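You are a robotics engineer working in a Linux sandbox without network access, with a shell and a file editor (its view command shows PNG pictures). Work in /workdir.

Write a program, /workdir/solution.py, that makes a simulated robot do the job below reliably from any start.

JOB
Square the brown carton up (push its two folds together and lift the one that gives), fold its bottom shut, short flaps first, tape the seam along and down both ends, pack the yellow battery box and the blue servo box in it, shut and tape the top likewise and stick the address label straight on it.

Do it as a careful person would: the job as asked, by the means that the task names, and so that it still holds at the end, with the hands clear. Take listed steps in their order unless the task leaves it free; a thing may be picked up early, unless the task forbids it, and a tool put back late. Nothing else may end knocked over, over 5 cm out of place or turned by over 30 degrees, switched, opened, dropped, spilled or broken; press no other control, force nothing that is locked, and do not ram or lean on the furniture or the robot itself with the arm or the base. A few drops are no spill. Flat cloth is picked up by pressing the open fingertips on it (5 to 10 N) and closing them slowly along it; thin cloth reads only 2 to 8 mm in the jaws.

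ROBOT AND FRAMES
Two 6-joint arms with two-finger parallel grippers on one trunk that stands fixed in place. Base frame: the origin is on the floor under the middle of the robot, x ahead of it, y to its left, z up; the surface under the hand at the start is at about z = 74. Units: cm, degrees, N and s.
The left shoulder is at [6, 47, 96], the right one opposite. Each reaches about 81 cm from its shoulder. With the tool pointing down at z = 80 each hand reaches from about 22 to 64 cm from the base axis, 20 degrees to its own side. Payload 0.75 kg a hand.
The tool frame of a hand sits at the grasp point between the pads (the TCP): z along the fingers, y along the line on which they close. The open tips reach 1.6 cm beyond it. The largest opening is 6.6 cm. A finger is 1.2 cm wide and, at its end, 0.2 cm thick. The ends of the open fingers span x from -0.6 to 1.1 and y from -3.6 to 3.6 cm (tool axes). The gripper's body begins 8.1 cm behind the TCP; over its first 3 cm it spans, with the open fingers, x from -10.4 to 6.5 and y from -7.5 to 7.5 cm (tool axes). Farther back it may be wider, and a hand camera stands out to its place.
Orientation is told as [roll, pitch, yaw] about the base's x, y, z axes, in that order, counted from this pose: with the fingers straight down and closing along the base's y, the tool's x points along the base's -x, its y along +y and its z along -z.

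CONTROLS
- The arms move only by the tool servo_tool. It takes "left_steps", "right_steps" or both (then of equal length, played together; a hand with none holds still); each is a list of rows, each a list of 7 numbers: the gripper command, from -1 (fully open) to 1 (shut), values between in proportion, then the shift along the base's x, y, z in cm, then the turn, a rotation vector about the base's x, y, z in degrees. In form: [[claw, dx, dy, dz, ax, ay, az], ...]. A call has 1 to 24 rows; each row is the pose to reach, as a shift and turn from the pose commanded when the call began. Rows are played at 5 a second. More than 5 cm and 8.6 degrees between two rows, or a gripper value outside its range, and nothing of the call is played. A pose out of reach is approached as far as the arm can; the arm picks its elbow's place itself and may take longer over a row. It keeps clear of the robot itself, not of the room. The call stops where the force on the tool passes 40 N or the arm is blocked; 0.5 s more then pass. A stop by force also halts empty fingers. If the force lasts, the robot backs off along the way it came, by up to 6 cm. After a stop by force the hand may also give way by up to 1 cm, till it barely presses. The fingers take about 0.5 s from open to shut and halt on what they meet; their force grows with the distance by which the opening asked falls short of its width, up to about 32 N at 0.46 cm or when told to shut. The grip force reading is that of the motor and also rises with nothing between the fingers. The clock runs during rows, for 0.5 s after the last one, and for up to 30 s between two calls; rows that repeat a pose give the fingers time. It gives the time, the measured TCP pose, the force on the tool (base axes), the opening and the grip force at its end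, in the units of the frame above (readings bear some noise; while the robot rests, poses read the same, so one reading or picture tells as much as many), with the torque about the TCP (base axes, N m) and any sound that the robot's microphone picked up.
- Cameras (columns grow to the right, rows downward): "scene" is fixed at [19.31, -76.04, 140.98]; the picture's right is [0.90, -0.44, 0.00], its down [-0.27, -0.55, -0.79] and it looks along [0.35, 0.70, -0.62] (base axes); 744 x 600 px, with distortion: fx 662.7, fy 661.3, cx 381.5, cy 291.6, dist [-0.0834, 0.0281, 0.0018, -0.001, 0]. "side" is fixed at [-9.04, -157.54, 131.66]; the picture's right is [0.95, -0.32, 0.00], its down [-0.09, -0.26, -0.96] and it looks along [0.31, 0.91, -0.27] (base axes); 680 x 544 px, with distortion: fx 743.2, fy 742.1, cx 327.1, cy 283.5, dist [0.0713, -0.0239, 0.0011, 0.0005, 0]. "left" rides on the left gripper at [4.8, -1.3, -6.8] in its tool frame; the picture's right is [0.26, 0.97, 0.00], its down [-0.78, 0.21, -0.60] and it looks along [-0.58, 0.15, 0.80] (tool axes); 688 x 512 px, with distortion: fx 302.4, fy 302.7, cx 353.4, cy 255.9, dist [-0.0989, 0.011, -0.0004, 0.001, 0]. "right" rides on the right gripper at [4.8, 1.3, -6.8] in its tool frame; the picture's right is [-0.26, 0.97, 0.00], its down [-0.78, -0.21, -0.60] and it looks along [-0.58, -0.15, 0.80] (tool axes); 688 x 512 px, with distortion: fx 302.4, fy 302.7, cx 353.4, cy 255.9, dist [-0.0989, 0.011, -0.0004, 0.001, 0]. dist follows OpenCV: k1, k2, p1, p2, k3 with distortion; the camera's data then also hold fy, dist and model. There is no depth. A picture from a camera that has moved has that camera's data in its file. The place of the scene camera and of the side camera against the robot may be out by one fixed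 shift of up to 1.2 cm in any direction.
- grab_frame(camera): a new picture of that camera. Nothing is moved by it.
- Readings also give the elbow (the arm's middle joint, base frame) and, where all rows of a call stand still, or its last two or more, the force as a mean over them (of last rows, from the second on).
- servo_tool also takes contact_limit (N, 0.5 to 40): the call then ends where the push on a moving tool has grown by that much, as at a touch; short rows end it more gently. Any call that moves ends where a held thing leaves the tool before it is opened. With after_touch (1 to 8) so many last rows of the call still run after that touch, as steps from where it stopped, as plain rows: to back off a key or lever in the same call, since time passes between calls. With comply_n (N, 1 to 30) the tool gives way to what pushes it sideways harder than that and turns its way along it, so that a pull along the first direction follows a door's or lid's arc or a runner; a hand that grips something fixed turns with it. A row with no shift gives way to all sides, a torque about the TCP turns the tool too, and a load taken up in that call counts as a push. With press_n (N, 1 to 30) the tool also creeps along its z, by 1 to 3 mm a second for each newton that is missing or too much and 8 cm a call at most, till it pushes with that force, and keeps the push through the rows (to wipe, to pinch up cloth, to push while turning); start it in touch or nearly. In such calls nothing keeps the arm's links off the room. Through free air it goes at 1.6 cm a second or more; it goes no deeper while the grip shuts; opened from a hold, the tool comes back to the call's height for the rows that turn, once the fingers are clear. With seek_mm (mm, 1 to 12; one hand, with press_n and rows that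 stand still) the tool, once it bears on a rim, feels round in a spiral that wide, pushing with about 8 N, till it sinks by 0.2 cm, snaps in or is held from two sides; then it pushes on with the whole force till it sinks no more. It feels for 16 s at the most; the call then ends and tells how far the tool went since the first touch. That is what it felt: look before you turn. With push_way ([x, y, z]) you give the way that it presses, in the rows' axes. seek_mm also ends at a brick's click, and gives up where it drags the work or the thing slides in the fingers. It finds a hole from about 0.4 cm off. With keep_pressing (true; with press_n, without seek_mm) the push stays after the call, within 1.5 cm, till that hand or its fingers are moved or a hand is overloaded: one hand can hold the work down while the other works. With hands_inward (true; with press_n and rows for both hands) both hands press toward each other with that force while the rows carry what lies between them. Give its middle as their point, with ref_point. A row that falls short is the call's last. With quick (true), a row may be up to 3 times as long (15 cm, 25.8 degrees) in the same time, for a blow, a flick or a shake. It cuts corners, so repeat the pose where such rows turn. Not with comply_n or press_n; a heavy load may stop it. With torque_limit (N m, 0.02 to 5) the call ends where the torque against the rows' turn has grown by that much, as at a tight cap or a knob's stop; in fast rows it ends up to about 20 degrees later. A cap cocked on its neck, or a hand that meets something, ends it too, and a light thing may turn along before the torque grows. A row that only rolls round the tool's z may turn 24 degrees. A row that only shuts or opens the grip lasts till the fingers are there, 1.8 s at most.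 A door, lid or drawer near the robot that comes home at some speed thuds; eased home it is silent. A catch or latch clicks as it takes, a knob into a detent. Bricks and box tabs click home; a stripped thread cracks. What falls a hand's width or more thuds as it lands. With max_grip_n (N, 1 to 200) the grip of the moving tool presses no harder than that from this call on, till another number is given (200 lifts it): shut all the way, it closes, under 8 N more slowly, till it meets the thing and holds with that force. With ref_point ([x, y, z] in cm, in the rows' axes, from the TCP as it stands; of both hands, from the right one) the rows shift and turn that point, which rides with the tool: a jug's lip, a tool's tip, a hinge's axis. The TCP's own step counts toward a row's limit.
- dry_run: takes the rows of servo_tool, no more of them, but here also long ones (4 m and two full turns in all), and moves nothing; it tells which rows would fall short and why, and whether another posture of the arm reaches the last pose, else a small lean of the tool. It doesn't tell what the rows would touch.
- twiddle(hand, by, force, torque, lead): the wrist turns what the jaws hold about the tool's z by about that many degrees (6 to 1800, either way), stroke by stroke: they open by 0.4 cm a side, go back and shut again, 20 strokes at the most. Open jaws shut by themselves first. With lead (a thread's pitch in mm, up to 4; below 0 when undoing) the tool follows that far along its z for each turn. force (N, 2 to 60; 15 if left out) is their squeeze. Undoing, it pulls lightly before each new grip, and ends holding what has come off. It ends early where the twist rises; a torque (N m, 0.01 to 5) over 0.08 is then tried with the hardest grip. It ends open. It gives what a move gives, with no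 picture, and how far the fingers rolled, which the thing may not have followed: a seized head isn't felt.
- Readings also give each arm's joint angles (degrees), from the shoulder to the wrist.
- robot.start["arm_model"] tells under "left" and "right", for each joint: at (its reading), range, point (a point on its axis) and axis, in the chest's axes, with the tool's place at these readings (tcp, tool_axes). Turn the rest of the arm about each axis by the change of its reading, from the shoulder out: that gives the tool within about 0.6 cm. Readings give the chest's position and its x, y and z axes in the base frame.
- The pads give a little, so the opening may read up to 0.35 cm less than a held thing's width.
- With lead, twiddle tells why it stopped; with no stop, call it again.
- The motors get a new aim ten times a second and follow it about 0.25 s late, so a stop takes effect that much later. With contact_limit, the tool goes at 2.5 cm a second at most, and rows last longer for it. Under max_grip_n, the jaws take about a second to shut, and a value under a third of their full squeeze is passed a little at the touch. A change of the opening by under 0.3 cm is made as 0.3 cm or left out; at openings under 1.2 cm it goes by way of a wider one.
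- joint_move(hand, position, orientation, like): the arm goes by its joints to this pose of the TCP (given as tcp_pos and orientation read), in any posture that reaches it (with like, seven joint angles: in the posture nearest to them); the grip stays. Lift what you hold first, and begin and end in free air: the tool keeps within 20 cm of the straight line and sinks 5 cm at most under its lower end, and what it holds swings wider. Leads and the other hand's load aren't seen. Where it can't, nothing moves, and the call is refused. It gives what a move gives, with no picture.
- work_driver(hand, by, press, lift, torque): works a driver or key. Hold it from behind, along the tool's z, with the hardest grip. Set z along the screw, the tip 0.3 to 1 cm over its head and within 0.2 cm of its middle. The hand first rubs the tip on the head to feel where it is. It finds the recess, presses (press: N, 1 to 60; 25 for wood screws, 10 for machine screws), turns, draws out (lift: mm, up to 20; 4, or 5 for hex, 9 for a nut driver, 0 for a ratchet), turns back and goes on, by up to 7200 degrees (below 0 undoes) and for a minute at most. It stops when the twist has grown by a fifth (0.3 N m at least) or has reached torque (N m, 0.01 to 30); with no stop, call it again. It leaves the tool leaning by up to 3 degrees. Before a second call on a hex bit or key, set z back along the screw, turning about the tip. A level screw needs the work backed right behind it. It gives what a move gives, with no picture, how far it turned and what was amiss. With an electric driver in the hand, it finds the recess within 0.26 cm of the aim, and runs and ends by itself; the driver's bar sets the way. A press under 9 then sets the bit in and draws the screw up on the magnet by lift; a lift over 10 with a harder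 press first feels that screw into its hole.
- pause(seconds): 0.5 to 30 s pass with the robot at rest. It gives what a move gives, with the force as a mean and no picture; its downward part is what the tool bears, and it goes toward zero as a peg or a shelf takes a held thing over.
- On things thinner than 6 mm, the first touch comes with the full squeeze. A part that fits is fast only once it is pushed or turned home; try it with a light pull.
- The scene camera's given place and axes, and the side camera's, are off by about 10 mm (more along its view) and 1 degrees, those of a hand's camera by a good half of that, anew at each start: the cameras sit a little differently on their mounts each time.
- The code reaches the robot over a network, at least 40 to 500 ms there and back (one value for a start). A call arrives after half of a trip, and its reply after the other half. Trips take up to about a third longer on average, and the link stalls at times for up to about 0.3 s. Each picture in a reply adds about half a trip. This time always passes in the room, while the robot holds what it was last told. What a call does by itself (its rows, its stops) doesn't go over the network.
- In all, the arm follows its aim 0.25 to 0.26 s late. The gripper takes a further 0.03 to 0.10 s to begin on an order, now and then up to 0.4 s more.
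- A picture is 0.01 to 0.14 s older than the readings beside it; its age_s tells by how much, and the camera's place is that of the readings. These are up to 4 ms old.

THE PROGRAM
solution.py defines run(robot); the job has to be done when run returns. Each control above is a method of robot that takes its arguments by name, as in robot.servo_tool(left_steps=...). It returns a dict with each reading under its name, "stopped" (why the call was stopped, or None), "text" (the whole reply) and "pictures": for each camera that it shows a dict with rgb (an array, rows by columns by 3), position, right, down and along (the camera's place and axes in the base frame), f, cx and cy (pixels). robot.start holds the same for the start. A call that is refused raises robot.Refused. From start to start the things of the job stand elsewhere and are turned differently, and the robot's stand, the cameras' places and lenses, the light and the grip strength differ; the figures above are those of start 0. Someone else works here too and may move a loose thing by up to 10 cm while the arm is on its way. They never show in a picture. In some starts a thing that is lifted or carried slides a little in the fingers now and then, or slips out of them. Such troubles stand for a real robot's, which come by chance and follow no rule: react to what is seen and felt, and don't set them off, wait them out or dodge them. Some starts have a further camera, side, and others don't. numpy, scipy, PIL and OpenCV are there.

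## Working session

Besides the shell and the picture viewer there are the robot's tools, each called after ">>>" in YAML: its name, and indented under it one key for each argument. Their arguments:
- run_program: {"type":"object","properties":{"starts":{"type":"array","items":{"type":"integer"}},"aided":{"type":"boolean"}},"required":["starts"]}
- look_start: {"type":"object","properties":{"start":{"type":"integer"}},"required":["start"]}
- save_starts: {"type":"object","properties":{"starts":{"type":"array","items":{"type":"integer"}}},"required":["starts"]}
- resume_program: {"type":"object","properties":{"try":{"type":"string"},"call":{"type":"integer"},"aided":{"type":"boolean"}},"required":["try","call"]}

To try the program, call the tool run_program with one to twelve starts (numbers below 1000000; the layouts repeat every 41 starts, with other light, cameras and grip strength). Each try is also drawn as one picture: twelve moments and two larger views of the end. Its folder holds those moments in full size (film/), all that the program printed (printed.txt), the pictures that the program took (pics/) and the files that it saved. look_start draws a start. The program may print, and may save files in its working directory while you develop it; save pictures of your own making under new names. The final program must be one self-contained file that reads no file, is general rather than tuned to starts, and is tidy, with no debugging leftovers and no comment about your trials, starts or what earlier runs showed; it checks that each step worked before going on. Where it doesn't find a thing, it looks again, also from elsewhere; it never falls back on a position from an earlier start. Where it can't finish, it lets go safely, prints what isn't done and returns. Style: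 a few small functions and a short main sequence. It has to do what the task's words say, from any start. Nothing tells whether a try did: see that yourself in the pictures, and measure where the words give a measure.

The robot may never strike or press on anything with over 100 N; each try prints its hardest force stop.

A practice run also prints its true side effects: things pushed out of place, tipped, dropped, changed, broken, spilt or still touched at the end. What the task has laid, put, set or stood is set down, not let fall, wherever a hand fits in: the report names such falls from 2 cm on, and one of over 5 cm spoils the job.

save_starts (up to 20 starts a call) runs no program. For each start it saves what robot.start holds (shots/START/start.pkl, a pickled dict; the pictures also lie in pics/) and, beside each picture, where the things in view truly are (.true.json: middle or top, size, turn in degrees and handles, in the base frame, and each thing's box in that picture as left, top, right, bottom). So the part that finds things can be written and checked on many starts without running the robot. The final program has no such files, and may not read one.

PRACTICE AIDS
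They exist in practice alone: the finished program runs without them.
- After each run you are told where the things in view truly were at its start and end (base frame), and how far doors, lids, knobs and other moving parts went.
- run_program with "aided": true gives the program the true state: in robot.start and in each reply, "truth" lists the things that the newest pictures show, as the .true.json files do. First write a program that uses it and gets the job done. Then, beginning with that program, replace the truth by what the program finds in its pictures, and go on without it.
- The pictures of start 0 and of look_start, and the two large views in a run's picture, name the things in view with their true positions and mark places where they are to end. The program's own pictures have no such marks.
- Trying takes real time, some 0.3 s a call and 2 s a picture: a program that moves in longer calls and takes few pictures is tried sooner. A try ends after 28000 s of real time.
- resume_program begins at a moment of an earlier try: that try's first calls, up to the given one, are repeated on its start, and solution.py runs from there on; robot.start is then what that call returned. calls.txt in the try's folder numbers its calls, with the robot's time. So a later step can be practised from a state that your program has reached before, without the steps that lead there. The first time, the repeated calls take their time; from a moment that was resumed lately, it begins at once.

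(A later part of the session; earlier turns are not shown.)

```bash
cd /workdir && cat src/d_things.py src/e_clear.py
```

```text
# ---------------------------------------------------------------- the things

CARD, FLAP = 0.35, 7.0
LENGTH, WIDTH, HEIGHT = 20.0, 14.0, 9.1         # inside the carton
BOXES = {'yellow': (11.0, 3.5, 3.5), 'blue': (7.0, 4.8, 2.8)}


def tube(corner_angle, upper, lower=None):
    """The carton's faces about its middle, its length along x. Flaps go round from the one at -y, 0 is straight."""
    a = np.radians(corner_angle)
    side = np.column_stack([np.cos(a), np.sin(a), 0 * a])
    corner, faces = -LENGTH / 2 * X - WIDTH / 2 * side, []
    for k, way in enumerate((X + 0 * side, side, -X + 0 * side, -side)):
        length, half = (WIDTH, HEIGHT / 2 - CARD) if k % 2 else (LENGTH, HEIGHT / 2)
        out = np.cross(way, UP)
        faces.append(face(corner + CARD * out - half * UP, length * way, 2 * half * UP))
        for end, flaps in ((UP, upper), (-UP, lower)):
            if flaps is not None:
                c, s = (f(np.radians(flaps))[..., k, None] for f in (np.cos, np.sin))
                faces.append(face(corner + 0.3 * way + half * end + CARD * (c * out + s * end),
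                                  (length - 0.6) * way, FLAP * (c * end - s * out)))
        corner = corner + length * way
    return np.stack(faces, 1)


def lying_carton(x):
    """x: the middle of the long wall on the table, its heading, the corner angle and that of the flap nearest on top."""
    a = x[:, 3, None, None]
    along, up, across = np.moveaxis(tube(x[:, 3], np.zeros(4), x[:, 4:] * [0, 0, 1, 0]), -1, 0)
    return placed(np.stack([along + WIDTH / 2 * cos(a), across, up + WIDTH / 2 * sin(a) + CARD], -1), x)


def flat_carton(x):
    return lying_carton(np.column_stack([x, np.tile((2, 0), (len(x), 1))]))


def ring(middle, radius, height):
    corners = [point(middle, height) + radius * heading(a) for a in range(0, 361, 24)]
    return np.array([face(a, b - a, 0.02 * unit(np.cross(UP, b - a))) for a, b in zip(corners, corners[1:])])


HANDLE, HUB = block((12.4, 2.2, 3.2), (-9.0, -1.7), 1.3), ring((3.3, 0.9), 3.75, 5.5)
GUN = np.concatenate([HANDLE, HUB, ring((3.3, 0.9), 5.3, 5.4)])
LABEL = block((7.6, 11.4, 7.5))[:1]
FEEDER = np.concatenate([LABEL, block((11.8, 10.9, 7.4), (0, 2.95))])


def tint(view, colour):
    """How much each pixel has that colour, from 0 to 1."""
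    r, g, b = np.moveaxis(np.log(cv2.GaussianBlur(view.rgb, (0, 0), 1).astype(np.float32) + 8), -1, 0)
    lead = {'yellow': g - b - 2.5 * np.abs(r - g) - 0.06, 'blue': b - r - 0.28, 'red': r - 2 * g + b - 0.3}[colour]
    return np.clip(lead / 0.15, 0, 1) * (view.rgb.max(2) > 45)


def spots(views, colour, outlines, turns):
    """The two likeliest poses at which these level outlines are filled with that colour."""
    points = grid(Plan.low, Plan.high, TABLE + outlines[0][0, 2], 3)
    plan, scores = mosaic(views, [tint(v, colour) for v in views], points).astype(np.float32), []
    for angle in turns:
        inside = np.zeros((121, 121), np.float32)
        for outline in outlines:
            cv2.fillConvexPoly(inside, np.round(60 + 3 * outline @ turn(UP, angle).T)[:, :2].astype(np.int32), 1)
        around = cv2.dilate(inside, np.ones((9, 9))) - inside
        scores.append(cv2.filter2D(plan, -1, inside / inside.sum() - 0.5 * around / around.sum(),
                                   borderType=cv2.BORDER_CONSTANT))
    scores, out = np.array(scores), []
    while len(out) < 2 and scores.max() > 0.25:
        k, i, j = np.unravel_index(scores.argmax(), scores.shape)
        out.append((*points[i, j, :2], turns[k]))
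        scores[:, np.linalg.norm(points - points[i, j], axis=-1) < 7] = 0
    return out


def best_fit(views, faces, guesses, least=0.6):
    """The pose at which these faces fit best, tried from each guess; None where none fits well."""
    def near(guess):
        return fit(views, lambda x: placed(faces, x), guess, (0.6, 0.6, 6), 600, 0.8)

    fits = [near(guess) for guess in guesses]
    fits += [near(pose) for pose, _ in fits]
    print('   fits', *[f'{x} {s:.2f}' for x, s in sorted(fits, key=lambda f: -f[1])[:1]], np.array([s for _, s in fits]))  #DEV
    pose, score = max(fits, key=lambda f: f[1], default=(None, 0))
    return pose if score > least else None


def find_box(views, colour, foot=0.0):
    faces = block(BOXES[colour], foot=foot)
    return best_fit(views, faces, spots(views, colour, faces[:1], range(0, 180, 10)), 0.9)


def find_gun(views):
    return best_fit(views, GUN, spots(views, 'red', [HANDLE[0], HUB[:, 0]], range(-60, 61, 5)))


def find_label(views):
    rough = fit([Plan(views, 7.5)], lambda x: placed(FEEDER[:2], x), (56, 12, -90), (5, 8, 14), 12000)[0]
    return best_fit(views, FEEDER, [rough])


def find_flat_carton(views):
    rough = fit([Plan(views, 1)], flat_carton, (40, -9, -90), (7, 8, 28), 20000)[0]
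    pose, score = fit(views, flat_carton, rough, (0.4, 0.4, 1.5), 300)
    print('   carton', rough, pose, score)  #DEV
    return pose if score > 0.6 else None


# ---------------------------------------------------------------- making room

FINDERS = {'carton': find_flat_carton, 'gun': find_gun, 'label': find_label,
           'yellow': lambda views: find_box(views, 'yellow'), 'blue': lambda views: find_box(views, 'blue')}
SWEEP = {'left': [(38, 20), (48, 12), (36, 4)], 'right': [(42, -12), (52, -25), (38, -35), (46, -50), (38, -65)]}
GUN_GRIP = (-5.2, -1.7, 0.8)        # on the gun's handle, next to the roll


def locate(bot, name, finder=None):
    """Looks for a thing where it was last seen, and else all over the table."""
    finder = finder or FINDERS[name]
    places = [(arm, xy) for arm in bot.arms for xy in SWEEP[arm.side] if not arm.busy]
    if bot.places.get(name) is not None:
        xy = bot.places[name][:2]
        places.sort(key=lambda place: np.linalg.norm(place[1] - xy))
        places.insert(0, (bot.L if xy[1] > 6 else bot.R, xy))
    for arm, xy in places:
        make_way(bot, arm)
        pose = finder(look(bot, arm, point(xy, TABLE + 2), 32 if name in ('gun', 'carton') else 27))
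        if pose is not None:
            bot.places[name] = pose
            versus(name, pose)  #DEV
            return Frame(pose)
    raise Trouble(f'the {name} thing is not to be seen')


def confirm(bot, arm, shape, frame):
    """A last look from where the hand is, just before it touches a thing. Gives the thing's frame."""
    pose, score = fit([photo(bot, arm)], shape, frame.pose, (0.5, 0.5, 2), 500, 1)
    print('   confirm', pose - frame.pose, round(score, 2))  #DEV
    if score < 0.5 or np.any(np.abs(pose - frame.pose) > (1.5, 1.5, 8)):
        raise Trouble('a thing is not where it was seen')
    return Frame(pose)


def make_way(bot, arm):
    """The other hand stands aside, and this one is high."""
    other = bot.L if arm is bot.R else bot.R
    if abs(other.p[1]) < 30 and not other.busy:
        stand_aside(bot, other)
    if arm.p[2] < 88:
        rise(bot, arm, height=89)


def take_stock(bot):
    views = survey(bot)
    for name, finder in FINDERS.items():
        bot.places[name] = finder(views)
    gauge(bot)  #DEV
    for name in FINDERS:
        if bot.places[name] is None:
            locate(bot, name)
    corners = flat_carton(np.array([bot.places['carton'], opening_place(bot)]))
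    row = min(-43, corners[..., 1].min() - 5)
    bot.parking = {'blue': (35, row, 85), 'yellow': (48, row, 20), 'gun': (45, min(row - 15, bot.places['gun'][1]), 0)}


def grip_gun(bot, roll, force=200):
    """The right hand takes the gun by its handle, with its camera turned by that much. Gives where the gun lay."""
    arm, gun = bot.R, locate(bot, 'gun')
    for _ in range(3):
        p, R = gun.at(*GUN_GRIP), turn(UP, gun.pose[2] + roll) @ DOWN
        bot.travel({arm: (p + 11 * UP, R, OPEN)})
        seen = best_fit([photo(bot, arm)], GUN, [gun.pose])
        if seen is not None and np.linalg.norm(seen[:2] - gun.pose[:2]) < 1:
            bot.reach({arm: [(p + 4.5 * UP, R, 4.6)]})
            bot.check(bot.move(arm, p, step=1))
            if not 1.6 < bot.grip(arm, SHUT, force) < 2.7:
                raise Trouble('the gun is not in the fingers')
            return gun
        gun = locate(bot, 'gun')
    raise Trouble('the gun is not where it was seen')


def let_go(bot, arm, opening, height=89):
    bot.grip(arm, opening)
    bot.check(bot.move(arm, arm.aim - 5 * arm.aim_R[:, 2], step=1.5, free=True))
    rise(bot, arm, height=height)


def withdraw(bot, arm):
    """Wherever the hand is, it eases off, lets go and rises."""
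    arm.rest()
    arm.busy = False
    if arm.p[2] < 97:
        bot.move(arm, grip=min(max(arm.grip, arm.width + 1.6), OPEN), max_grip_n=200)
        bot.move(arm, arm.aim - 4 * arm.aim_R[:, 2] + UP, step=1.2, free=True)
        rise(bot, arm, height=97)


def slide_gun(bot, goal):
    """Slides the gun over the table to a place. Gives where it lay."""
    was = grip_gun(bot, 0)
    bot.check(bot.move(bot.R, Frame(goal).at(*GUN_GRIP) + 0.3 * UP, turn(UP, goal[2]) @ DOWN, step=1.5))
    let_go(bot, bot.R, 4.6)
    bot.places['gun'] = np.array(goal, float)
    if np.any(np.abs(locate(bot, 'gun').pose - goal) > (2.5, 2.5, 12)):
        raise Trouble('the gun has not followed')
    return was.pose


def park_gun(bot):
    bot.places.setdefault('home', bot.places['gun'])
    was = slide_gun(bot, bot.parking['gun'])
    if np.linalg.norm(was[:2] - bot.places['home'][:2]) < 12:
        bot.places['home'] = was


def clearance(bot, points, but):
    """How far the points keep from the table and from the things on it, but one."""
    shapes = [('label', LABEL), ('label', FEEDER[1:]), ('gun', HANDLE), ('gun', block((17.5, 12.5, 5.5), (6.6, 0))),
              ('carton', block((LENGTH + 1, WIDTH + 1, ON_FLAPS if bot.rim else 0)))]
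    gaps = [points[:, 2] - TABLE + 0.5]
    for name, faces in shapes + [(colour, block(size)) for colour, size in BOXES.items()]:
        if name != but and faces[..., 2].max() > 0 and bot.places[name] is not None:
            local = Frame(bot.places[name]).local(points)
            gaps.append(np.maximum(faces.min((0, 1)) - local, local - faces.max((0, 1))).max(1))
    return np.min(gaps)


def box_hold(box, colour, foot, pitch, shift=0.0, roll=0.0):
    """The hand's pose on a box that it takes across, tipped along the box by pitch and across it by roll."""
    R = turn(box.u, roll) @ turn(box.v, pitch) @ turn(UP, box.pose[2]) @ DOWN
    return box.at(shift, 0, foot + BOXES[colour][2] - 1.6), R


def over_box(p, R):
    """Where the hand comes from to take a box at this pose."""
    return point(p - 8 * R[:, 2], p[2] + 12)


def plan_grasp(bot, colour, foot):
    """The hand and its hold that take a box most upright and clear of other things; best the right hand."""
    options = []
    for arm, half, pitch, roll, shift in itertools.product(bot.arms, (0, 180), range(-45, 46, 15), range(-20, 21, 10),
                                                           (0, -1, 1)):
        box, hold = Frame(bot.places[colour] + (0, 0, half)), (pitch, shift * (BOXES[colour][0] / 4 - 0.7))
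        p, R = box_hold(box, colour, foot, *hold, roll)
        if arm.ease([(p, R), (p - 7 * R[:, 2], R), (over_box(p, R), R)]) > 5:
            hand = np.concatenate([hand_points(p - back * R[:, 2], R, BOXES[colour][1] + 1.6) for back in (0, 2)])
            cost = abs(pitch) / 12 + abs(roll) / 4 + abs(shift) + 5 * (arm is bot.L) + abs(arm.joints(p, R)[5]) / 200
            options.append((cost + 15 * max(0, 1 - clearance(bot, hand, colour)), arm, box, hold, roll))
    if not options:
        raise Trouble(f'the {colour} box is out of reach')
    print('   grasp', [(round(o[0], 1), o[1].side, o[3], o[4]) for o in sorted(options, key=lambda o: o[0])[:2]])  #DEV
    return min(options, key=lambda o: o[0])[1:]


def pick_box(bot, colour, foot, plan=plan_grasp):
    """Finds a box and lifts it a little. Gives the hand and its hold."""
    size = BOXES[colour]
    for _ in range(4):
        locate(bot, colour, lambda views: find_box(views, colour, foot))
        arm, box, hold, roll = plan(bot, colour, foot)
        p, R = box_hold(box, colour, foot, *hold, roll)
        make_way(bot, arm)
        bot.travel({arm: (over_box(p, R), R, OPEN)})
        bot.reach({arm: [(p - 7 * R[:, 2],)]})
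        seen = best_fit([photo(bot, arm)], block(size, foot=foot), [box.pose])
        if seen is not None and np.all(np.abs(seen - box.pose) < (1, 1, 8)):
            p, R = box_hold(Frame(seen), colour, foot, *hold, roll)
            bot.reach({arm: [(p - 3.5 * R[:, 2], R, size[1] + 1.6)]})
            bot.check(bot.move(arm, p, step=0.8))
            if abs(bot.grip(arm, SHUT, 15) - size[1]) > 0.6:
                raise Trouble(f'the {colour} box is not in the fingers')
            back = -heading(bot.places['label'][2] + 90)
            bot.check(bot.go({arm: [(p + 3 * UP,), (p + 3.5 * UP + 1.5 * back,), (p + 4.5 * UP + 2 * back,)]}, step=1))
            return arm, hold
    raise Trouble(f'the {colour} box is not where it was seen')


def put_box(bot, arm, colour, hold, places):
    """Carries the box low to the first of the places (pose, foot) that the hand reaches well, and sets it down."""
    start = arm.aim, arm.aim_R, arm.grip
    for pose, foot in places:
        p, R = box_hold(Frame(pose), colour, foot, *hold)
        path = interpolate({arm: start}, {arm: [(point(p, arm.aim[2]), R), (p + 2 * UP,)]}, 2, 4)[arm]
        if arm.ease(path, arm.q) > 2:
            bot.check(bot.play({arm: path}, free=True))
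            bot.places[colour] = np.array(pose, float)
            bot.land(arm, p, 0.3)
            let_go(bot, arm, BOXES[colour][1] + 1.6)
            return foot
    bot.move(arm, arm.aim - 4.3 * UP, step=1)
    raise Trouble(f'there is no way to carry the {colour} box')


def handover_places(bot, colour):
    """Free places that both hands reach, wholly on the flat carton or wholly off it."""
    carton, options = Frame(bot.places['carton']), []
    for pose in itertools.product(range(30, 42, 2), range(-8, 9, 2), range(-180, 180, 30)):
        corners = placed(block(np.add(BOXES[colour], (1, 1, 0))), np.array([pose]))[0, 0]
        on = np.all(np.abs(carton.local(corners)[:, :2] - (7, 0)) < (17, 11.5), axis=1)
        if corners[:, 0].min() > 27 and clearance(bot, np.vstack([corners, corners.mean(0)]) - UP, colour) > 2:
            far = np.hypot(pose[0] - 6, abs(pose[1]) + 47)
            options.append((far + 12 * (on.any() and not on.all()) + abs(wrap(pose[2] - 40, 180)) / 30, pose, on.mean()))
    return [(pose, 1.1 * share) for _, pose, share in sorted(options)]


def park_box(bot, colour):
    """Takes a box out of the way to where the right hand can fetch it, by way of the left hand if need be."""
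    foot = 0.0
    for _ in range(3):
        arm, hold = pick_box(bot, colour, foot)
        if arm is bot.R:
            x, y, way = bot.parking[colour]
            put_box(bot, arm, colour, hold, [((x, y, way + a + half), 0.0) for a in (0, 20, -20, 45, 90) for half in (0, 180)])
            return
        foot = put_box(bot, arm, colour, hold, handover_places(bot, colour))
    raise Trouble(f'the right hand does not get at the {colour} box')


def park_boxes(bot):
    for colour in sorted(BOXES, key=lambda c: bot.places[c][0] + bot.places[c][1]):
        if bot.places[colour][1] > bot.parking[colour][1] + 3:
            park_box(bot, colour)
```

```bash
cd /workdir && cat src/f_square.py src/k_main.py src/z_dev.py
```

```text
# ---------------------------------------------------------------- squaring the carton up

MOUTH = HEIGHT / 2 + FLAP       # from the carton's middle to the ends of its long flaps


def feeder_corners(bot, pose):
    """Where the corners of the label and its feeder are, seen from a pose."""
    return Frame(pose).local(placed(FEEDER[:2], bot.places['label'][None]).reshape(-1, 3))[:, :2]


def feeder_gap(bot, poses):
    """How far the label and its feeder keep from the far side and the left end of the flat carton at each pose."""
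    return np.array([(feeder_corners(bot, pose) * [-1, 1] - (LENGTH / 2, MOUTH)).max(1).min() for pose in poses])


def opening_place(bot):
    """Where both hands work well on the flat carton."""
    for shift in np.arange(0, 1.01, 0.05):
        pose = np.array([38, -8, -60]) + shift * np.array([-2.5, -10, 3])
        if feeder_gap(bot, [pose])[0] > 2.7:
            break
    return pose


def see_lying(bot):
    """Looks at the lying carton and notes its corner angle. Gives its frame and the angle of its nearest flap."""
    guess, corner = Frame(bot.places['carton']), bot.corner
    make_way(bot, bot.R)
    views = look(bot, bot.R, guess.at(7 * cos(corner), 0, 7 * sin(corner)), 30 + 4 * sin(corner),
                 0.2 * guess.v - (0.6 + corner / 130) * guess.u - UP, 0.6 * guess.v - UP)
    shapes = sorted(((2, 0), (2, -25), (10, -25), (30, -25), (55, -25), (82, -25)), key=lambda s: abs(s[0] - corner))
    for reach, likely in ((2, shapes[:2]), (5, shapes)):
        fits = [fit(views, lying_carton, (*guess.pose, a, flap), (reach, reach, 2 * reach, 2 + a / 12, 2 - flap / 3),
                    1500 * reach) for a, flap in likely]
        print('   fits', *[f'{x} {s:.2f}' for x, s in fits])  #DEV
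        x, score = max(fits, key=lambda f: f[1])
        tr(bot, 'seen')  #DEV
        if score > 0.7 - reach / 50:
            bot.places['carton'], bot.corner = x[:3], x[3]
            return Frame(x[:3]), x[4]
    carton, bot.corner = locate(bot, 'carton'), 2
    return carton, 0


def drag_carton(bot, carton, goal):
    """Two fingertips draw the flat carton over the table and turn it, keeping it off the feeder."""
    arm, t = bot.R, np.linspace(0, 1, 37)[:, None]
    stir = 360 * t * np.ceil(abs(goal[2] - carton.pose[2]) / 27)        # it follows a turn only while it slides
    circles = 2 * (cos(stir) - 1) * heading(35) + 2 * sin(stir) * heading(125)
    paths = [carton.pose + t * (goal - carton.pose) + circles - k * sin(180 * t) * [0.5, 1, 0] for k in range(7)]
    path = max(paths, key=lambda poses: min(feeder_gap(bot, poses[6:]).min(), 1.5))
    stops = [(Frame(pose).at(12, 0, 0.2), turn(UP, pose[2] + 90) @ DOWN) for pose in path]
    p, R = stops[0]
    make_way(bot, arm)
    bot.travel({arm: (p + 12 * UP, R, OPEN)})
    bot.reach({arm: [(p + 2.5 * UP,)]})
    bot.check(bot.move(arm, p, step=0.7))
    peek(bot, 'pressed')  #DEV
    bot.check(bot.go({arm: stops}, step=1, sweep=3))
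    peek(bot, 'dragged')  #DEV
    bot.check(bot.move(arm, arm.aim + 4 * UP, step=1, free=True))
    bot.places['carton'] = goal


def blade(way, dip):
    """Tool axes with the fingers pointing that way and dipped below the level, one finger under the other."""
    return tool(cos(dip) * way - sin(dip) * UP, -UP)


def lift_flap(bot, carton):
    """A right fingertip gets under the upper layer's near flap and bends it up."""
    arm, R = bot.R, blade(carton.v, 46)
    middle = R @ [0, -2, 0]         # from the lower fingertip to between the fingers
    middle = middle + bot.feel(arm, carton.at(12, -MOUTH - 0.9, 0.2) + middle)

    def at_edge(angle, lead):
        edge = carton.at(12, -HEIGHT / 2 - FLAP * cos(angle), 0.85 + FLAP * sin(angle))
        return edge + R @ [0, -lead, 0.6] + middle,

    bot.reach({arm: [(carton.at(12, -MOUTH - 0.6, 0.55) + middle,)]}, step=0.3)
    bot.check(bot.move(arm, *at_edge(0, 0.2), step=0.3))
    peek(bot, 'at edge')  #DEV
    for angles in ([5, 10, 15], [20, 25, 30], [35, 40, 45], [50, 55]):  #DEV
        bot.check(bot.go({arm: [at_edge(a, 1.1) for a in angles]}, step=0.5))
        peek(bot, f'flap {angles[-1]}')  #DEV
    bot.check(bot.go({arm: [at_edge(a, 0) for a in (45, 30, 15)] + [(carton.at(12, -14, 2.5) + middle,)]}, step=1))
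    peek(bot, 'flap off')  #DEV


def lift_fold(bot, carton, R):
    """A left fingertip gets under the left fold, swings it up and lets it down again."""
    arm = bot.L

    def under(angle, radius):
        return carton.at(LENGTH / 2 - radius * cos(angle), -3, radius * sin(angle)) + middle,

    middle = R @ [0, -OPEN / 2 - 0.3, 0]
    bot.check(bot.go({arm: [(arm.aim + 5 * UP,), (under(0, 21.8)[0] + 4 * UP, R, OPEN)]}, free=True))
    middle = middle + bot.feel(arm, *under(0, 21.8))
    bot.reach({arm: [under(0.7, 21.4)]}, step=0.3)
    peek(bot, 'ready')  #DEV
    bot.check(bot.go({arm: [under(0.8, 19.6), under(3, 18.9)]}, step=0.4))
    peek(bot, 'under')  #DEV
    bot.check(bot.go({arm: [under(a, 18.9) for a in range(5, 36, 5)]}, step=0.8))
    peek(bot, 'lifted')  #DEV
    bot.check(bot.go({arm: [under(a, 19) for a in range(30, 0, -5)] + [under(3, 23)]}, step=1.2))
    peek(bot, 'lowered')  #DEV


def prise_open(bot, carton):
    """Lifts the left fold while the lower layer is pinned down, so that the walls keep a little apart."""
    L, R = bot.arms
    left = blade(heading(-89), 47)
    u = next((u for u in (2, 1, 0, -1) if L.slack(carton.at(u, -2, 1.3), left) > 9), -2)
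    hold = carton.at(u, -2, 1.3)
    bot.travel({R: (carton.at(12, -12, 8), blade(carton.v, 40), 4)}, like=np.array([30, 0, 160, 0, -40, -90]))
    bot.travel({L: (hold + 12 * UP, left, SHUT)})
    bot.reach({L: [(hold + 1.5 * UP,)]})
    bot.check(bot.move(L, hold - 0.5 * UP, step=0.6))
    bot.bear(L, 180 / (LENGTH / 2 + u))
    carton = confirm(bot, R, flat_carton, carton)
    lift_flap(bot, carton)
    bot.reach({R: [(carton.at(15, -13.5, 1.4), None, SHUT)]}, step=0.6)
    bot.check(bot.go({R: [(carton.at(15, -9, 1.2),), (carton.at(15, -9, 0.6),)]}, step=0.6))
    bot.bear(R, 16)
    peek(bot, 'pinned')  #DEV
    if R.p[2] > TABLE + 0.95:
        raise Trouble('the upper flap has not come up')
    lift_fold(bot, carton, left)
    bot.check(bot.go({R: [(carton.at(15, -9, 1.3),), (carton.at(15, -14.5, 3),)]}, step=0.8, free=True))
    peek(bot, 'out')  #DEV
    rise(bot, L, R)
    bot.corner = 9


def right_fold(carton, angle, u, up):
    """A point near the outer edge of the right fold when the carton's corners have this angle."""
    return carton.at(LENGTH / 2 + WIDTH * cos(angle) + u, -0.5, CARD + WIDTH * sin(angle) + up)


def meet_folds(bot, carton, p, R):
    """The left fingertips come to the left fold, and the right hand to this pose. Gives the left hand's way out."""
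    left = slant(heading(-87), 42)
    stop = carton.at(-LENGTH / 2 - 0.3, -0.5, extent(left, SHUT, -UP) + 0.2)
    bot.travel({bot.L: (stop - 3 * carton.u + 13 * UP, left, SHUT), bot.R: (point(p, max(p[2] + 6, 86)), R, OPEN)})
    bot.reach({bot.L: [(stop - 2 * carton.u + UP,), (stop - 1.2 * carton.u,)], bot.R: [(p + 2 * UP,), (p,)]}, step=1.2)
    bot.check(bot.move(bot.L, stop, step=0.4))
    return {bot.L: [(stop - 5 * carton.u + 2 * UP,), (stop - 12 * carton.u + 15 * UP,)]}


def push_folds(bot, carton, corner):
    """Pushes the folds together and lifts the right one, which gives: on past square, as the walls spring back."""
    def behind(angle, push, press):
        lean = np.interp(angle, (15, 60, 95, 125), (12, 0, -25, -41))
        R, depth = turn(carton.v, lean) @ upright, min(0.9, angle / 10)
        edge = right_fold(carton, angle, CARD + depth * sin(18 - lean) - push, -depth * cos(18 - lean) - press)
        return edge - R @ FINGER[int(R[:, 0] @ carton.u < 0)], R

    def pushing(angles):
        return {bot.R: [behind(a, np.interp(a, (10, 40, 80, 95), (1.6, 1.1, 0.9, 0.5)), np.interp(a, (10, 30), (0, 0.6)))
                        for a in angles if a > corner]}

    upright = bot.R.easier(carton.at(15, 0, 8), tool(-UP, carton.v))
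    away = meet_folds(bot, carton, *behind(corner, -1.5, 0))
    bot.check(bot.go({bot.R: [behind(corner, 1.2, 0)]}, step=0.4))
    peek(bot, 'closed in')  #DEV
    for angles in ([15, 20, 30], [40, 50, 60], [70, 80], [90, 97]):  #DEV
        bot.check(bot.go(pushing(angles), step=0.7))
        peek(bot, f'at {angles[-1]}')  #DEV
    bot.check(bot.go(away))
    peek(bot, 'L away')  #DEV
    for angles in ([105, 115], [125], [130], [135]):  #DEV
        bot.check(bot.go(pushing(angles), step=0.7))
        peek(bot, f'at {angles[-1]}')  #DEV
    bot.check(bot.go({bot.R: [behind(a, 0, np.interp(a, (80, 130), (-2.5, 0))) for a in range(130, 79, -10)]}, step=1))
    peek(bot, 'back')  #DEV
    rise(bot, *bot.arms, height=96)
    bot.corner = 85


def square_up(bot):
    for _ in range(9):
        carton, goal = see_lying(bot)[0], opening_place(bot)
        if bot.corner > 66:
            return
        if bot.corner > 5:
            push_folds(bot, carton, bot.corner)
        elif np.all(np.abs(carton.pose - goal - 0.5 * X) < (1.5, 1.7, 4.5)) and feeder_gap(bot, [carton.pose])[0] > 1.5:
            prise_open(bot, carton)
        else:
            drag_carton(bot, carton, goal)
        ck(bot, 'mid')  #DEV
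    raise Trouble('the carton does not open')


# ---------------------------------------------------------------- the job

def return_gun(bot):
    """Slides the gun back to where it lay, or as little to the right of that as the carton leaves room."""
    for shift in np.arange(0, 3.1, 0.5):
        goal = bot.places['home'] - shift * Y
        if clearance(bot, placed(ROLL, goal[None])[0, :, 0] * [1, 1, 0] + (TABLE + 3) * UP, 'gun') > 2.5:
            break
    slide_gun(bot, goal)


def clear_hands(bot):
    stand_aside(bot, *bot.arms)


STEPS = [('finding the things', take_stock), ('moving the tape gun aside', park_gun),
         ('moving the boxes aside', park_boxes), ('squaring the carton up', square_up),
         ('standing it up', stand_up), ('folding the short bottom flaps', shut_short_flaps),
         ('shutting and taping the bottom', shut_and_tape), ('turning the carton over', turn_over),
         ('packing the yellow box', pack_yellow), ('packing the blue box', pack_blue),
         ('folding the short top flaps', shut_short_flaps), ('shutting and taping the top', shut_and_tape),
         ('sticking the label on', stick_label), ('putting the tape gun back', return_gun),
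         ('taking the hands away', clear_hands)]


def attempt(bot, step, tries=3):
    """Does a step, and does it again where it has not worked. Tells whether it has worked."""
    for _ in range(tries):
        try:
            step(bot)
            return True
        except (Trouble, bot.robot.Refused) as trouble:
            print(trouble)
            failed(bot)  #DEV
            for arm in bot.arms:
                with contextlib.suppress(Trouble, bot.robot.Refused):
                    withdraw(bot, arm)
    return False


def run(robot):
    bot = Bot(robot)
    for k, (_, step) in enumerate(STEPS):
        if not attempt(bot, step):
            print('Not done:', ', '.join(name for name, _ in STEPS[k:]))
            return

# ---------------------------------------------------------------- development helpers
import pickle, os, builtins, time, traceback, io
np.set_printoptions(precision=2, suppress=True, linewidth=200)
def print(*a, **k):
    with open('log.txt', 'a') as f: builtins.print(*a, file=f, **k)
TRUTH = {}
class Spy:
    def __init__(s, robot, calls=0):
        s.r, s.calls, s.start, s.Refused = robot, calls, robot.start, robot.Refused; s.see(robot.start); s.time = 0
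    def see(s, r):
        for t in r.get('truth') or []: TRUTH[t['name'].replace('brown carton ', '')] = dict(t, call=s.calls)
    def __getattr__(s, name):
        def f(**kw):
            s.calls += 1; r = getattr(s.r, name)(**kw); s.see(r); s.time = r.get('time_s', s.time)
            more = [l[:160] for l in r['text'].split('\n') if 'heard' in l or 'reach' in l or 'left the' in l or 'slid' in l]
            if r.get('stopped') or more: print(f'    ![{s.calls}]', (r.get('stopped') or '')[:90], *more)
            return r
        return f
def _plain(o, memo):
    """program objects as plain data"""
    if isinstance(o, Spy): return None
    if type(o).__name__ in ('Arm', 'Bot', 'View', 'Job', 'Carton', 'Thing', 'Frame'):
        if id(o) not in memo:
            memo[id(o)] = d = {'__c': type(o).__name__}
            d.update({k: _plain(v, memo) for k, v in o.__dict__.items() if k not in ('cache', 'reply')})
        return memo[id(o)]
    if isinstance(o, dict): return {k: _plain(v, memo) for k, v in o.items()}
    if isinstance(o, (list, tuple)): return type(o)(_plain(v, memo) for v in o)
    return o
def _alive(o, memo):
    if isinstance(o, dict) and '__c' in o:
        if id(o) not in memo:
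            memo[id(o)] = x = object.__new__(globals()[o['__c']])
            x.__dict__.update({k: _alive(v, memo) for k, v in o.items() if k != '__c'}); x.cache = {}
        return memo[id(o)]
    if isinstance(o, dict): return {k: _alive(v, memo) for k, v in o.items()}
    if isinstance(o, (list, tuple)): return type(o)(_alive(v, memo) for v in o)
    return o
def keep(tag, what):
    k = len([f for f in os.listdir('.') if f.endswith('.pk')])
    pickle.dump((_plain(what, {}), TRUTH), open(f'{k:02}_{tag}.pk', 'wb'))
def fetch(path):
    what, truth = pickle.load(open(path, 'rb')); return _alive(what, {}), truth
def shot(bot, tag, cams=('scene', 'side')):
    for c in cams:
        try: cv2.imwrite(f'{bot.robot.calls:03}_{tag}_{c}.png', bot.robot.grab_frame(camera=c)['pictures'][c]['rgb'][..., ::-1])
        except bot.robot.Refused: bot.robot.calls -= 0
def draw(v, faces, im=None):
    im = v.rgb[..., ::-1].copy() if im is None else im
    for f in faces:
        for a, b in zip(f, np.roll(f, -1, 0)):
            P = a + np.linspace(0, 1, max(2, int(np.linalg.norm(b - a) * 2)))[:, None] * (b - a)
            for u in v.project(P)[~hidden(v.p, P, faces)]: cv2.circle(im, tuple(np.round(u * 8).astype(int)), 6, (0, 160, 0), -1, cv2.LINE_AA, 3)
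    return im
def tpose(name, T=None):
    t = (T or TRUTH).get(name); return None if t is None else np.array([*t['centre'][:2], t['yaw']])
NAMES = {'carton': 'brown carton', 'gun': 'red tape gun', 'label': 'address label', 'yellow': 'yellow battery box', 'blue': 'blue servo box'}
GAUGE = [np.zeros(3)]
def mapped(p):
    g = GAUGE[0]; p = np.array(p, float); return point((turn(UP, g[2]) @ point(p, 0))[:2] + g[:2], p[2])
def gauge(bot):
    ns = [n for n in NAMES if bot.places[n] is not None and NAMES[n] in TRUTH]
    def res(g):
        GAUGE[0] = g; return np.concatenate([(mapped(TRUTH[NAMES[n]]['centre']) - bot.places[n])[:2] for n in ns])
    if ns:
        r = least_squares(res, np.zeros(3), loss='soft_l1', f_scale=0.3); GAUGE[0] = bot.gauge = r.x; print('gauge', r.x, ns, r.fun)
def versus(name, pose):
    t = TRUTH.get(NAMES[name])
    if t: print('   seen', name, pose, 'err', (pose - mapped(t['centre']))[:2], round(wrap(pose[2] - t['yaw'] - GAUGE[0][2], 180), 1), 'z', t['centre'][2])
def fm(v, n=1): return '(' + ' '.join(f'{x:.{n}f}' for x in v) + ')'
def tr(bot, tag=''):
    s = f'[{bot.robot.calls}] {tag}'; F = Frame(bot.places.get('carton', (0, 0, 0)))
    for a in bot.arms:
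        if a.p[2] < 99 and abs(a.p[1]) < 40: s += f' {a.side[0].upper()}{fm(F.local(a.p))} lag{fm(F.local(a.aim) - F.local(a.p))} F{fm(F.local(a.force) - F.local(0 * UP), 0)}'
    for n, t in sorted(TRUTH.items()):
        if 'now' in t and abs(t['now']) > 0.9 and n not in ('back wall', 'right wall') and not (getattr(bot, 'rim', 0) == UPRIGHT and 'top' not in n): s += f' {"".join(w[0] for w in n.split())}={t["now"]:.0f}'
    t = TRUTH.get('brown carton')
    if t: s += f' C{fm(mapped(t["centre"]))} {t["yaw"] + GAUGE[0][2]:.0f} t{t.get("tilt")}'
    print(s)
def glob_(p):
    import glob; return sorted(glob.glob(p))[-1]
STEP = [0]
def ck(bot, tag):
    if tag == 'mid': tag = f's{STEP[0] - 1}'
    bot.pause(); bot.calls = bot.robot.calls; keep(f'ck_{tag}_T{bot.robot.time:.1f}', bot); print('CKPT', tag, 'call', bot.calls, 'time', bot.robot.time)
def failed(bot):
    print('FAILED at', [l.split('line ')[-1].replace(', in', '') for l in traceback.format_exc().split('\n') if 'line ' in l][1:]); tr(bot); shot(bot, 'fail', ('scene', 'side', 'left', 'right'))
OLD = dict(take_stock=0, park_gun=1, park_boxes=2, squeeze2=3, standup=4, shorts2=5, gun_down=6, over=6, placed_up=7, blue=9, top_shorts=10, top_turned=10)
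def restore(robot):
    if robot.start['time_s'] < 1: return Bot(Spy(robot)), 0
    import glob
    c = [(abs(float(f.split('_T')[-1][:-3]) - robot.start['time_s']), f) for f in glob.glob('/workdir/runs/*/*_ck_*_T*.pk')]
    def miss(f): return sum(np.abs(a.q - np.delete(robot.start[a.side + '_joint angles'], 2)).sum() for a in fetch(f)[0].arms)
    path = min([f for d, f in sorted(c)[:6]], key=miss); print('from', path, robot.start['time_s'], miss(path))
    bot, T = fetch(path); TRUTH.update(T); bot.robot = Spy(robot, bot.calls); GAUGE[0] = getattr(bot, 'gauge', np.zeros(3)); bot.reply = robot.start
    for k, v in dict(heard='', taped=False, corner=2, flaps=np.zeros(4), rim=None).items():
        if not hasattr(bot, k): setattr(bot, k, v)
    if miss(path) > 1:
        bot.note(robot.start)
        for a in bot.arms: a.rest(); a.busy = False; a.grip = OPEN if a.width > 3 else SHUT
    tag = path.split('_ck_')[1].split('_T')[0]
    return bot, (OLD[tag] if tag in OLD else int(tag[1:])) + 1
def main(robot, last=14, tries=1, first=None, before=None, extra=None):
    bot, k0 = restore(robot)
    if before: before(bot)
    for k in range(k0 if first is None else first, last + 1):
        STEP[0] = k; print('==', k, STEPS[k][0], f'(t={bot.robot.time:.0f})')
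        try:
            if not attempt(bot, STEPS[k][1], tries): print('GAVE UP'); return
        except Exception: print('BUG', traceback.format_exc()); shot(bot, 'bug'); return
        ck(bot, f's{k}')
    if extra:
        try: extra(bot)
        except Exception: print('BUG', traceback.format_exc()); tr(bot); shot(bot, 'bug', ('scene', 'side', 'left', 'right'))
    print('END')
def peek(bot, tag=''):
    """fresh truth"""
    bot.robot.grab_frame(camera='scene'); tr(bot, tag)
def gt(bot, tag=''):
    """the gun's roller: aimed, by the hand's pose and by the truth"""
    bot.robot.grab_frame(camera='scene'); c, R = bot.carton, bot.R
    t = TRUTH['red tape gun']; A, r = in_hand(getattr(bot, 'seat', SEAT), ROLLER); top = np.array([0, 0, c.rim + CARD]); G0 = R.R @ A
    def res(x):
        G = spin(x) @ G0; return np.r_[(G @ [-9.33, -1.66, 0] - mapped(t['handles'][0]) + mapped(t['centre'])) / 0.07, (np.degrees(np.arccos(G[2, 2])) - t['tilt']) / 0.4, wrap(bearing(G[:, 0]) - t['yaw'] - GAUGE[0][2]) * np.hypot(*G[:2, 0]) / 0.4, x / 5]
    x = least_squares(res, np.zeros(3)).x; true = mapped(t['centre']) + spin(x) @ G0 @ (ROLLER * [1, 1, 0])
    walls = [TRUTH[n] for n in ('left wall', 'right wall')]
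    print(f'[{bot.robot.calls}] {tag} aim{fm(c.local(R.aim + R.aim_R @ r) - top)} hand{fm(c.local(R.p + R.R @ r) - top)} true{fm(c.local(true) - top)} rot{fm(G0.T @ x, 0)} F{fm(c.local(R.force) - c.local(0 * UP), 0)} w {R.width} q{fm(R.q[3:], 0)} C{fm(c.local(mapped(np.mean([w["centre"] for w in walls], 0)))[:2])} {wrap(TRUTH["brown carton"]["yaw"] + GAUGE[0][2] - c.pose[2], 180):.0f}',
          *[f'{TRUTH[n]["now"]:.0f}' for n in sorted(TRUTH) if n.startswith(('front', 'back')) and 'flap' in n])
def ct(bot, stop):
    bot.robot.grab_frame(camera='scene'); F = stop[0]; w = [mapped(TRUTH[n]['centre']) for n in ('brown carton', 'back wall', 'left wall', 'right wall')]
    print(f'[{bot.robot.calls}]', fm(stop[1:]), *[f'{a.side[0]} lag{fm(F.local(a.aim) - F.local(a.p))} rot{fm(rotvec(a.aim_R @ a.R.T), 0)} F{a.force @ F.v:.0f} q{fm(a.q[3:], 0)}' for a in bot.arms], 'C', fm(F.local(np.mean(w, 0))), 'ends', fm(F.local(w[3]) - F.local(w[2])), 'sides', fm(F.local(w[1]) - F.local(w[0])))
def bt(bot, colour, tag):
    peek(bot, tag); t = TRUTH[NAMES[colour]]; print('      box', fm(bot.carton.local(mapped(t['centre']))), round(wrap(t['yaw'] + GAUGE[0][2] - bot.carton.pose[2] - 90, 180)), t.get('tilt'), 'age', bot.robot.calls - t['call'])
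def lt(bot, tag, cams=('scene',)):
    shot(bot, tag, cams); t = TRUTH['address label']; L = bot.L
    print(f'[{bot.robot.calls}] {tag} L{fm(L.p)} lag{fm(L.aim - L.p)} F{fm(L.force, 0)} w {L.width} q{fm(L.q, 0)} label{fm(mapped(t["centre"]))} {t["yaw"] + GAUGE[0][2]:.1f} t{t.get("tilt")} age {bot.robot.calls - t["call"]}', {k: v for k, v in t.items() if k not in ('centre', 'yaw', 'tilt', 'call', 'name', 'box')})
```

```bash
cd /workdir && cat src/g_flaps.py
```

```text
# ---------------------------------------------------------------- the standing carton and its flaps

ON_FLAPS, UPRIGHT = HEIGHT + FLAP, HEIGHT + CARD        # how high its rim stands
RIGHT, FAR, LEFT, NEAR = range(4)                       # its flaps
SHORT_WAY, LONG_WAY = -56, -20      # headings at which the hands reach the short flaps well, and the long ones
HOLD, HOLD_DEPTH = (-4.5, -1.3), 4.0                    # where the left hand holds both long flaps down


def standing_carton(x, rim, taped=False):
    """x: the carton's middle, its heading, the corner angle and the angles of the four upper flaps."""
    faces = tube(x[:, 3], x[:, 4:], np.zeros(4) if rim == ON_FLAPS else None) + (rim - HEIGHT / 2) * UP
    strip = block((LENGTH + 2 * CARD, 4.8, rim + CARD + 0.1))[:int(taped)]
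    return np.concatenate([placed(faces, x), placed(strip, x)], 1)


class Carton(Frame):
    """The standing carton as it was seen."""

    def __init__(self, x, rim):
        super().__init__(x[:3])
        self.corner, self.flaps, self.rim = x[3], x[4:], rim

    def outward(self, flap):
        return heading(self.pose[2] - 90 + 180 * (flap // 2) + self.corner * (flap % 2))

    def on_flap(self, flap, angle, radius, along=0.0, gap=0.0):
        """A point on a flap's outer face, or off it by a gap, when the flap is folded in by that angle."""
        out, (size, height) = self.outward(flap), ((WIDTH, self.rim), (LENGTH, self.rim - CARD))[flap % 2]
        hinge = self.at(0, 0, height) + size / 2 * np.cross(self.outward((flap + 1) % 4), UP)
        return (hinge + along * np.cross(UP, out) + radius * (cos(angle) * UP - sin(angle) * out)
                + (CARD + gap) * (cos(angle) * out + sin(angle) * UP))

    def touching(self, flap, angle, radius, R, opening, along=0.0, gap=0.0):
        """The pose in which a hand's fingertips are at that point."""
        inward = -cos(angle) * self.outward(flap) - sin(angle) * UP
        return self.on_flap(flap, angle, radius, along, gap + extent(R, opening, inward)), R, opening


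def read_flaps(views, shape, x, flaps):
    """Tries each of these flaps at all angles, and keeps the one that the pictures bear out best."""
    def merit(x):
        score, count = agreement(views, shape, x, 1)
        return (score(x[None], 2)[0] - 0.45) * count

    for flap in flaps:
        angles = range(-12, 116, 3) if flap in (NEAR, FAR) else range(-21 if flap == LEFT else -12, 92, 3)
        x = max([x] + [np.where(np.arange(8) == 4 + flap, angle, x) for angle in angles], key=merit)
    return x


def see_standing(bot):
    """Looks at the standing carton, and at those of its upper flaps that show."""
    def shape(x):
        return standing_carton(x, bot.rim, bot.taped)

    folded = min(bot.flaps[[RIGHT, LEFT]])
    shown = [] if bot.taped else [LEFT, RIGHT] if folded > 30 else [LEFT, RIGHT, FAR, NEAR]
    views, frame, doubt = [], Frame(bot.places['carton']), 6.0 * np.isin(range(4), shown)
    make_way(bot, bot.R)
    for reach, sights in ((1.5, [(-0.5, 0.5), (0.5, 0.6)]), (5, [(0, 1)])):
        views += look(bot, bot.R, frame.at(0, 0, bot.rim), 29, *[a * frame.u + b * frame.v - UP for a, b in sights])
        x = fit(views, shape, np.r_[frame.pose, 90, bot.flaps], (reach, reach, 3 * reach, 3, *doubt), int(2000 * reach))[0]
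        x, score = fit(views, shape, read_flaps(views, shape, x, shown if folded < 80 else []),
                       (0.3, 0.3, 1, 1, *doubt / 2), 500)
        print('   standing', x, round(score, 2))  #DEV
        tr(bot, 'seen')  #DEV
        if score > 0.68 - reach / 60:
            bot.places['carton'], bot.flaps = x[:3], x[4:].copy()
            return Carton(x, bot.rim)
    raise Trouble('the carton is not to be seen')


def work_place(bot, way):
    """Where both hands work well on the standing carton, clear of the feeder."""
    place = Frame((36.7, -11.7, way))
    gap = (feeder_corners(bot, place.pose) - (LENGTH / 2, WIDTH / 2)).max(1).min()
    return np.r_[place.at(0, min(0, gap - (5.5 if way == LONG_WAY else 3.5)), 0)[:2], way]


def swing_up(bot, lying, flap):
    """Takes the lying carton by its upper bottom flap and swings it onto its top flaps."""
    def swung(tilt, skew):
        t, ahead = min(tilt / 67, 1), -21.6 * cos(max(tilt, 67) + 42) - WIDTH / 2
        frame = Frame(lying.pose + t * (goal - lying.pose))
        R = turn(frame.u, -np.interp(tilt, (0, 45, 65, 90), (32, 92, 105, 90))) @ tool(frame.v, -UP)
        hinge = frame.at((1 - t) * middle, t * ahead - (1 - t) * HEIGHT / 2,
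                         21.6 * sin(tilt + 42) + np.interp(tilt, (0, 15, 50, 67), (0, 1.2, 1.2, 0.4)))
        return hinge - 3 * R[:, 2], R @ turn(Y, skew)

    arm, goal, middle = bot.R, work_place(bot, SHORT_WAY), WIDTH * cos(bot.corner)
    skew = max(range(-25, 26, 5), key=lambda a: min(arm.ease([swung(tilt, a) for tilt in range(0, 91, 3)]), 9) - abs(a) / 9)
    print('   skew', skew)  #DEV
    p, R = swung(0, skew)
    edge = lying.at(middle, -HEIGHT / 2 - 5 * cos(flap), 14.4 - 5 * sin(flap))
    bot.travel({arm: (edge - 6 * R[:, 2] + 3 * UP, R, OPEN)})
    bot.reach({arm: [(edge - 4 * R[:, 2],)]})
    bot.check(bot.move(arm, p, step=1))
    pinch(bot, arm)
    peek(bot, f'pinched {arm.width} {arm.q}')  #DEV
    for tilts in ((5, 10, 15), (22, 30), (40, 50), (58, 67), (73, 79), (85, 90)):  #DEV
        bot.check(bot.go({arm: [swung(a, skew) for a in tilts]}, step=1.2, sweep=4))
        peek(bot, f'tilt {tilts[-1]} {arm.q}')  #DEV
    bot.places['carton'], bot.rim, bot.flaps = goal, ON_FLAPS, np.array([0, 0, -15.0, 0])
    let_go(bot, arm, 4, height=101)


def stand_up(bot):
    if bot.rim is None:
        swing_up(bot, *see_lying(bot))


def astride(carton, flap, lean, tip=0.0):
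    """Tool axes for fingers on both sides of a short flap, leaning outward, and by tip toward the camera."""
    out = carton.outward(flap)
    R = tool(-cos(lean) * UP - sin(lean) * out, out if flap == NEAR else -out)
    return turn(R[:, 1], -tip) @ R


def come_down(bot, goals, height=5):
    bot.travel({arm: (p + height * UP, R, grip) for arm, (p, R, grip) in goals.items()})
    bot.reach({arm: [goal] for arm, goal in goals.items()})


def pinch(bot, arm):
    if not 0.1 < bot.grip(arm, SHUT) < 0.6:
        raise Trouble('the flap is not in the fingers')


def pushing(carton, flap, angle, gap=0.0):
    """The pose in which the outer finger's pad is on a short flap at that angle."""
    R = astride(carton, flap, 22)
    return carton.on_flap(flap, angle, 4.2 - angle / 140, gap=gap) + (2.3 if flap == FAR else -2.3) * R[:, 1], R, 4.6


def crease(bot, arm, carton, flap):
    """Squeezes a folded short flap to its wall, so that it will stay down. The fingers stay astride the wall."""
    def over(inward, depth, opening, lean=6):
        R = astride(carton, flap, lean, 8)
        return carton.on_flap(flap, 0, -depth, gap=-CARD / 2 - inward) - 1.5 * R[:, 0], R, opening

    bot.check(bot.go({arm: [pushing(carton, flap, a) for a in (90, 60, 40)] + [(arm.aim + 6.5 * UP,)]}, step=1))
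    bot.reach({arm: [over(0.5, -6.5, OPEN, 16)]})
    peek(bot, 'over')  #DEV
    bot.check(bot.go({arm: [over(0.3, -1, OPEN, 8), over(0.2, 3.2, OPEN)]}, step=0.6))
    peek(bot, 'down')  #DEV
    bot.grip(arm, 0.8, 18)
    peek(bot, f'closed {arm.width}')  #DEV
    bot.check(bot.go({arm: [over(0.2, 3.2, 2.5), over(1.9, 2.4, 4.6)]}, step=0.6))
    bot.flaps[flap] = 100


def leave_short_flaps(bot, carton, flaps):
    bot.check(bot.go({arm: [(arm.aim + 0.8 * carton.outward(flap) + UP,), (arm.aim + carton.outward(flap) + 5 * UP,)]
                      for arm, flap in flaps.items()}, step=0.7))
    rise(bot, *flaps, height=TABLE + carton.rim + FLAP + 2)
    peek(bot, 'off')  #DEV


def fold_short_flaps(bot, carton):
    """The right hand holds one short flap and the walls square while the left folds the other; then they swap."""
    def shape(angle):
        return Carton(np.r_[carton.pose, np.interp(angle, (15, 40), (carton.corner, 90)), carton.flaps], carton.rim)

    def holding(angle, opening=SHUT):
        return shape(angle).on_flap(FAR, 0, 3.5, gap=-CARD / 2), astride(shape(angle), FAR, 0), opening

    (L, R), angles, square = bot.arms, range(0, 131, 10), shape(90)
    come_down(bot, {L: pushing(carton, NEAR, min(carton.flaps[NEAR], 0), 1.5), R: holding(0, OPEN)}, 6)
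    pinch(bot, R)
    bot.check(bot.go({L: [pushing(shape(a), NEAR, a) for a in angles], R: [holding(a) for a in angles]}, step=0.5))
    peek(bot, 'near')  #DEV
    crease(bot, L, square, NEAR)
    bot.check(bot.go({R: [holding(90, 4.6), pushing(square, FAR, 0, 1)]}, step=0.7))
    bot.check(bot.go({R: [pushing(square, FAR, a) for a in angles]}, step=0.5))
    peek(bot, 'far')  #DEV
    crease(bot, R, square, FAR)
    leave_short_flaps(bot, square, {L: NEAR, R: FAR})


def refold_short_flap(bot, carton, flap):
    """Folds a short flap again that has come up too far."""
    arm, start = bot.L if flap == NEAR else bot.R, min(carton.flaps[flap], 60)
    make_way(bot, arm)
    come_down(bot, {arm: pushing(carton, flap, start, 1.5)}, 6)
    bot.check(bot.go({arm: [pushing(carton, flap, a) for a in np.linspace(start, 130, 10)]}, step=0.5))
    crease(bot, arm, carton, flap)
    leave_short_flaps(bot, carton, {arm: flap})


def shut_short_flaps(bot):
    for _ in range(4):
        carton = see_standing(bot)
        if min(carton.flaps[[NEAR, FAR]]) > 85:
            return
        carton = place_carton(bot, carton, SHORT_WAY)
        if carton.flaps[FAR] < 20:
            fold_short_flaps(bot, carton)
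        else:
            refold_short_flap(bot, carton, min(NEAR, FAR, key=lambda flap: carton.flaps[flap]))
        ck(bot, 'mid')  #DEV
    raise Trouble('the short flaps do not stay down')


def on_long_flap(carton, angle, opening=SHUT):
    """The pose in which the right hand has the right flap between its fingers, at that angle."""
    R = tool(-cos(angle) * UP - sin(angle) * carton.v, carton.v)
    return carton.on_flap(RIGHT, angle, 3.9, gap=-CARD / 2), R, opening


def take_long_flap(bot, carton):
    come_down(bot, {bot.R: on_long_flap(carton, carton.flaps[RIGHT], OPEN)}, 6)
    pinch(bot, bot.R)


def place_carton(bot, carton, way):
    """Moves the standing carton by its right flap till it is at the work place, turned that way."""
    goal = work_place(bot, way)
    for _ in range(4):
        if np.linalg.norm((carton.pose - goal)[:2]) < 1.3 and abs(carton.pose[2] - way) < 5:
            return carton
        take_long_flap(bot, carton)
        stops = [on_long_flap(Carton(np.r_[pose, carton.corner, carton.flaps], carton.rim), carton.flaps[RIGHT] - 3)
                 for pose in np.linspace(carton.pose, goal, 5)]
        bot.check(bot.go({bot.R: [(p + 0.3 * UP, R) for p, R, _ in stops] + stops[-1:]}, step=1, sweep=3))
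        peek(bot, 'turned')  #DEV
        let_go(bot, bot.R, 4, height=TABLE + carton.rim + FLAP + 3)
        bot.places['carton'] = goal
        carton = see_standing(bot)
    raise Trouble('the carton does not follow')


def holding_down(carton, u, v, gap=0.0):
    """The pose in which the left fingertips are on the shut carton at this place."""
    R = slant(heading(carton.pose[2] - 80), 28) @ FLIP
    return carton.at(u, v, carton.rim + CARD + gap + extent(R, SHUT, -UP)), R, SHUT


def folding(carton, flap, start, R, opening, press):
    """A hand's path that folds a long flap from that angle on, and ends pressing on it."""
    def at(angle, gap):
        return carton.touching(flap, angle, np.interp(angle, (20, 80), (5.3, 4.2)), R, opening,
                               4.5 if flap == LEFT else -4.5, gap)

    return [at(start, 2.5)] + [at(a, np.interp(a, (70, 90), (-0.5, -press))) for a in np.linspace(start, 90, 11)]


def hold_flaps(bot, carton, start):
    """The left hand folds the left flap down from that angle, and goes on across the seam to hold both flaps."""
    path = folding(carton, LEFT, start, holding_down(carton, 0, 0)[1], SHUT, 0)[:-1]
    come_down(bot, {bot.L: path[0]}, 3)
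    bot.check(bot.go({bot.L: path + [holding_down(carton, *HOLD, gap) for gap in (0.5, -HOLD_DEPTH)]}, step=0.7))
    bot.L.busy = True
    peek(bot, 'L across')  #DEV


def fold_long_flaps(bot, carton):
    """Each hand folds a long flap while the other steadies the carton. The left one stays, and holds both down."""
    (L, R), astride_edge = bot.arms, blade(-carton.v, 45)
    left = [(p + OPEN / 2 * astride_edge[:, 1], astride_edge, OPEN)
            for p, _, _ in folding(carton, LEFT, min(carton.flaps[LEFT], 0), astride_edge, SHUT, 2)]
    right = folding(carton, RIGHT, min(carton.flaps[RIGHT], 0), slant(carton.v, 50), OPEN, 1.4)
    if carton.flaps[RIGHT] < 20:
        take_long_flap(bot, carton)
    come_down(bot, {L: left[0]}, 3)
    bot.check(bot.go({L: left}, step=0.7))
    peek(bot, 'L folded')  #DEV
    if carton.flaps[RIGHT] < 20:
        let_go(bot, R, 4)
        bot.check(bot.move(R, R.aim - 6 * carton.v + 2 * UP, free=True))
    come_down(bot, {R: right[0]}, 3)
    bot.check(bot.go({R: right}, step=0.7))
    peek(bot, 'R folds')  #DEV
    bot.flaps[[RIGHT, LEFT]] = 50
    bot.check(bot.go({L: left[-2:3:-1] + [(left[0][0] + 5 * UP,)]}, step=1.5, free=True))
    hold_flaps(bot, carton, 35)
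    bot.check(bot.go({R: [(R.aim + 4 * UP - 2 * carton.v,), (R.aim + 12 * UP - 10 * carton.v,)]}, free=True))


def shut_long_flaps(bot):
    """Gives the shut carton, which the left hand holds."""
    carton = see_standing(bot)
    if bot.L.busy: return carton  #DEV
    if bot.taped:
        hold_flaps(bot, carton, 70)
    else:
        fold_long_flaps(bot, place_carton(bot, carton, LONG_WAY) if carton.flaps[RIGHT] < 20 else carton)
        bot.flaps[[RIGHT, LEFT]] = 89
    carton = see_standing(bot)
    if min(carton.flaps[[RIGHT, LEFT]]) < 75:
        raise Trouble('the long flaps are not shut')
    return carton
```

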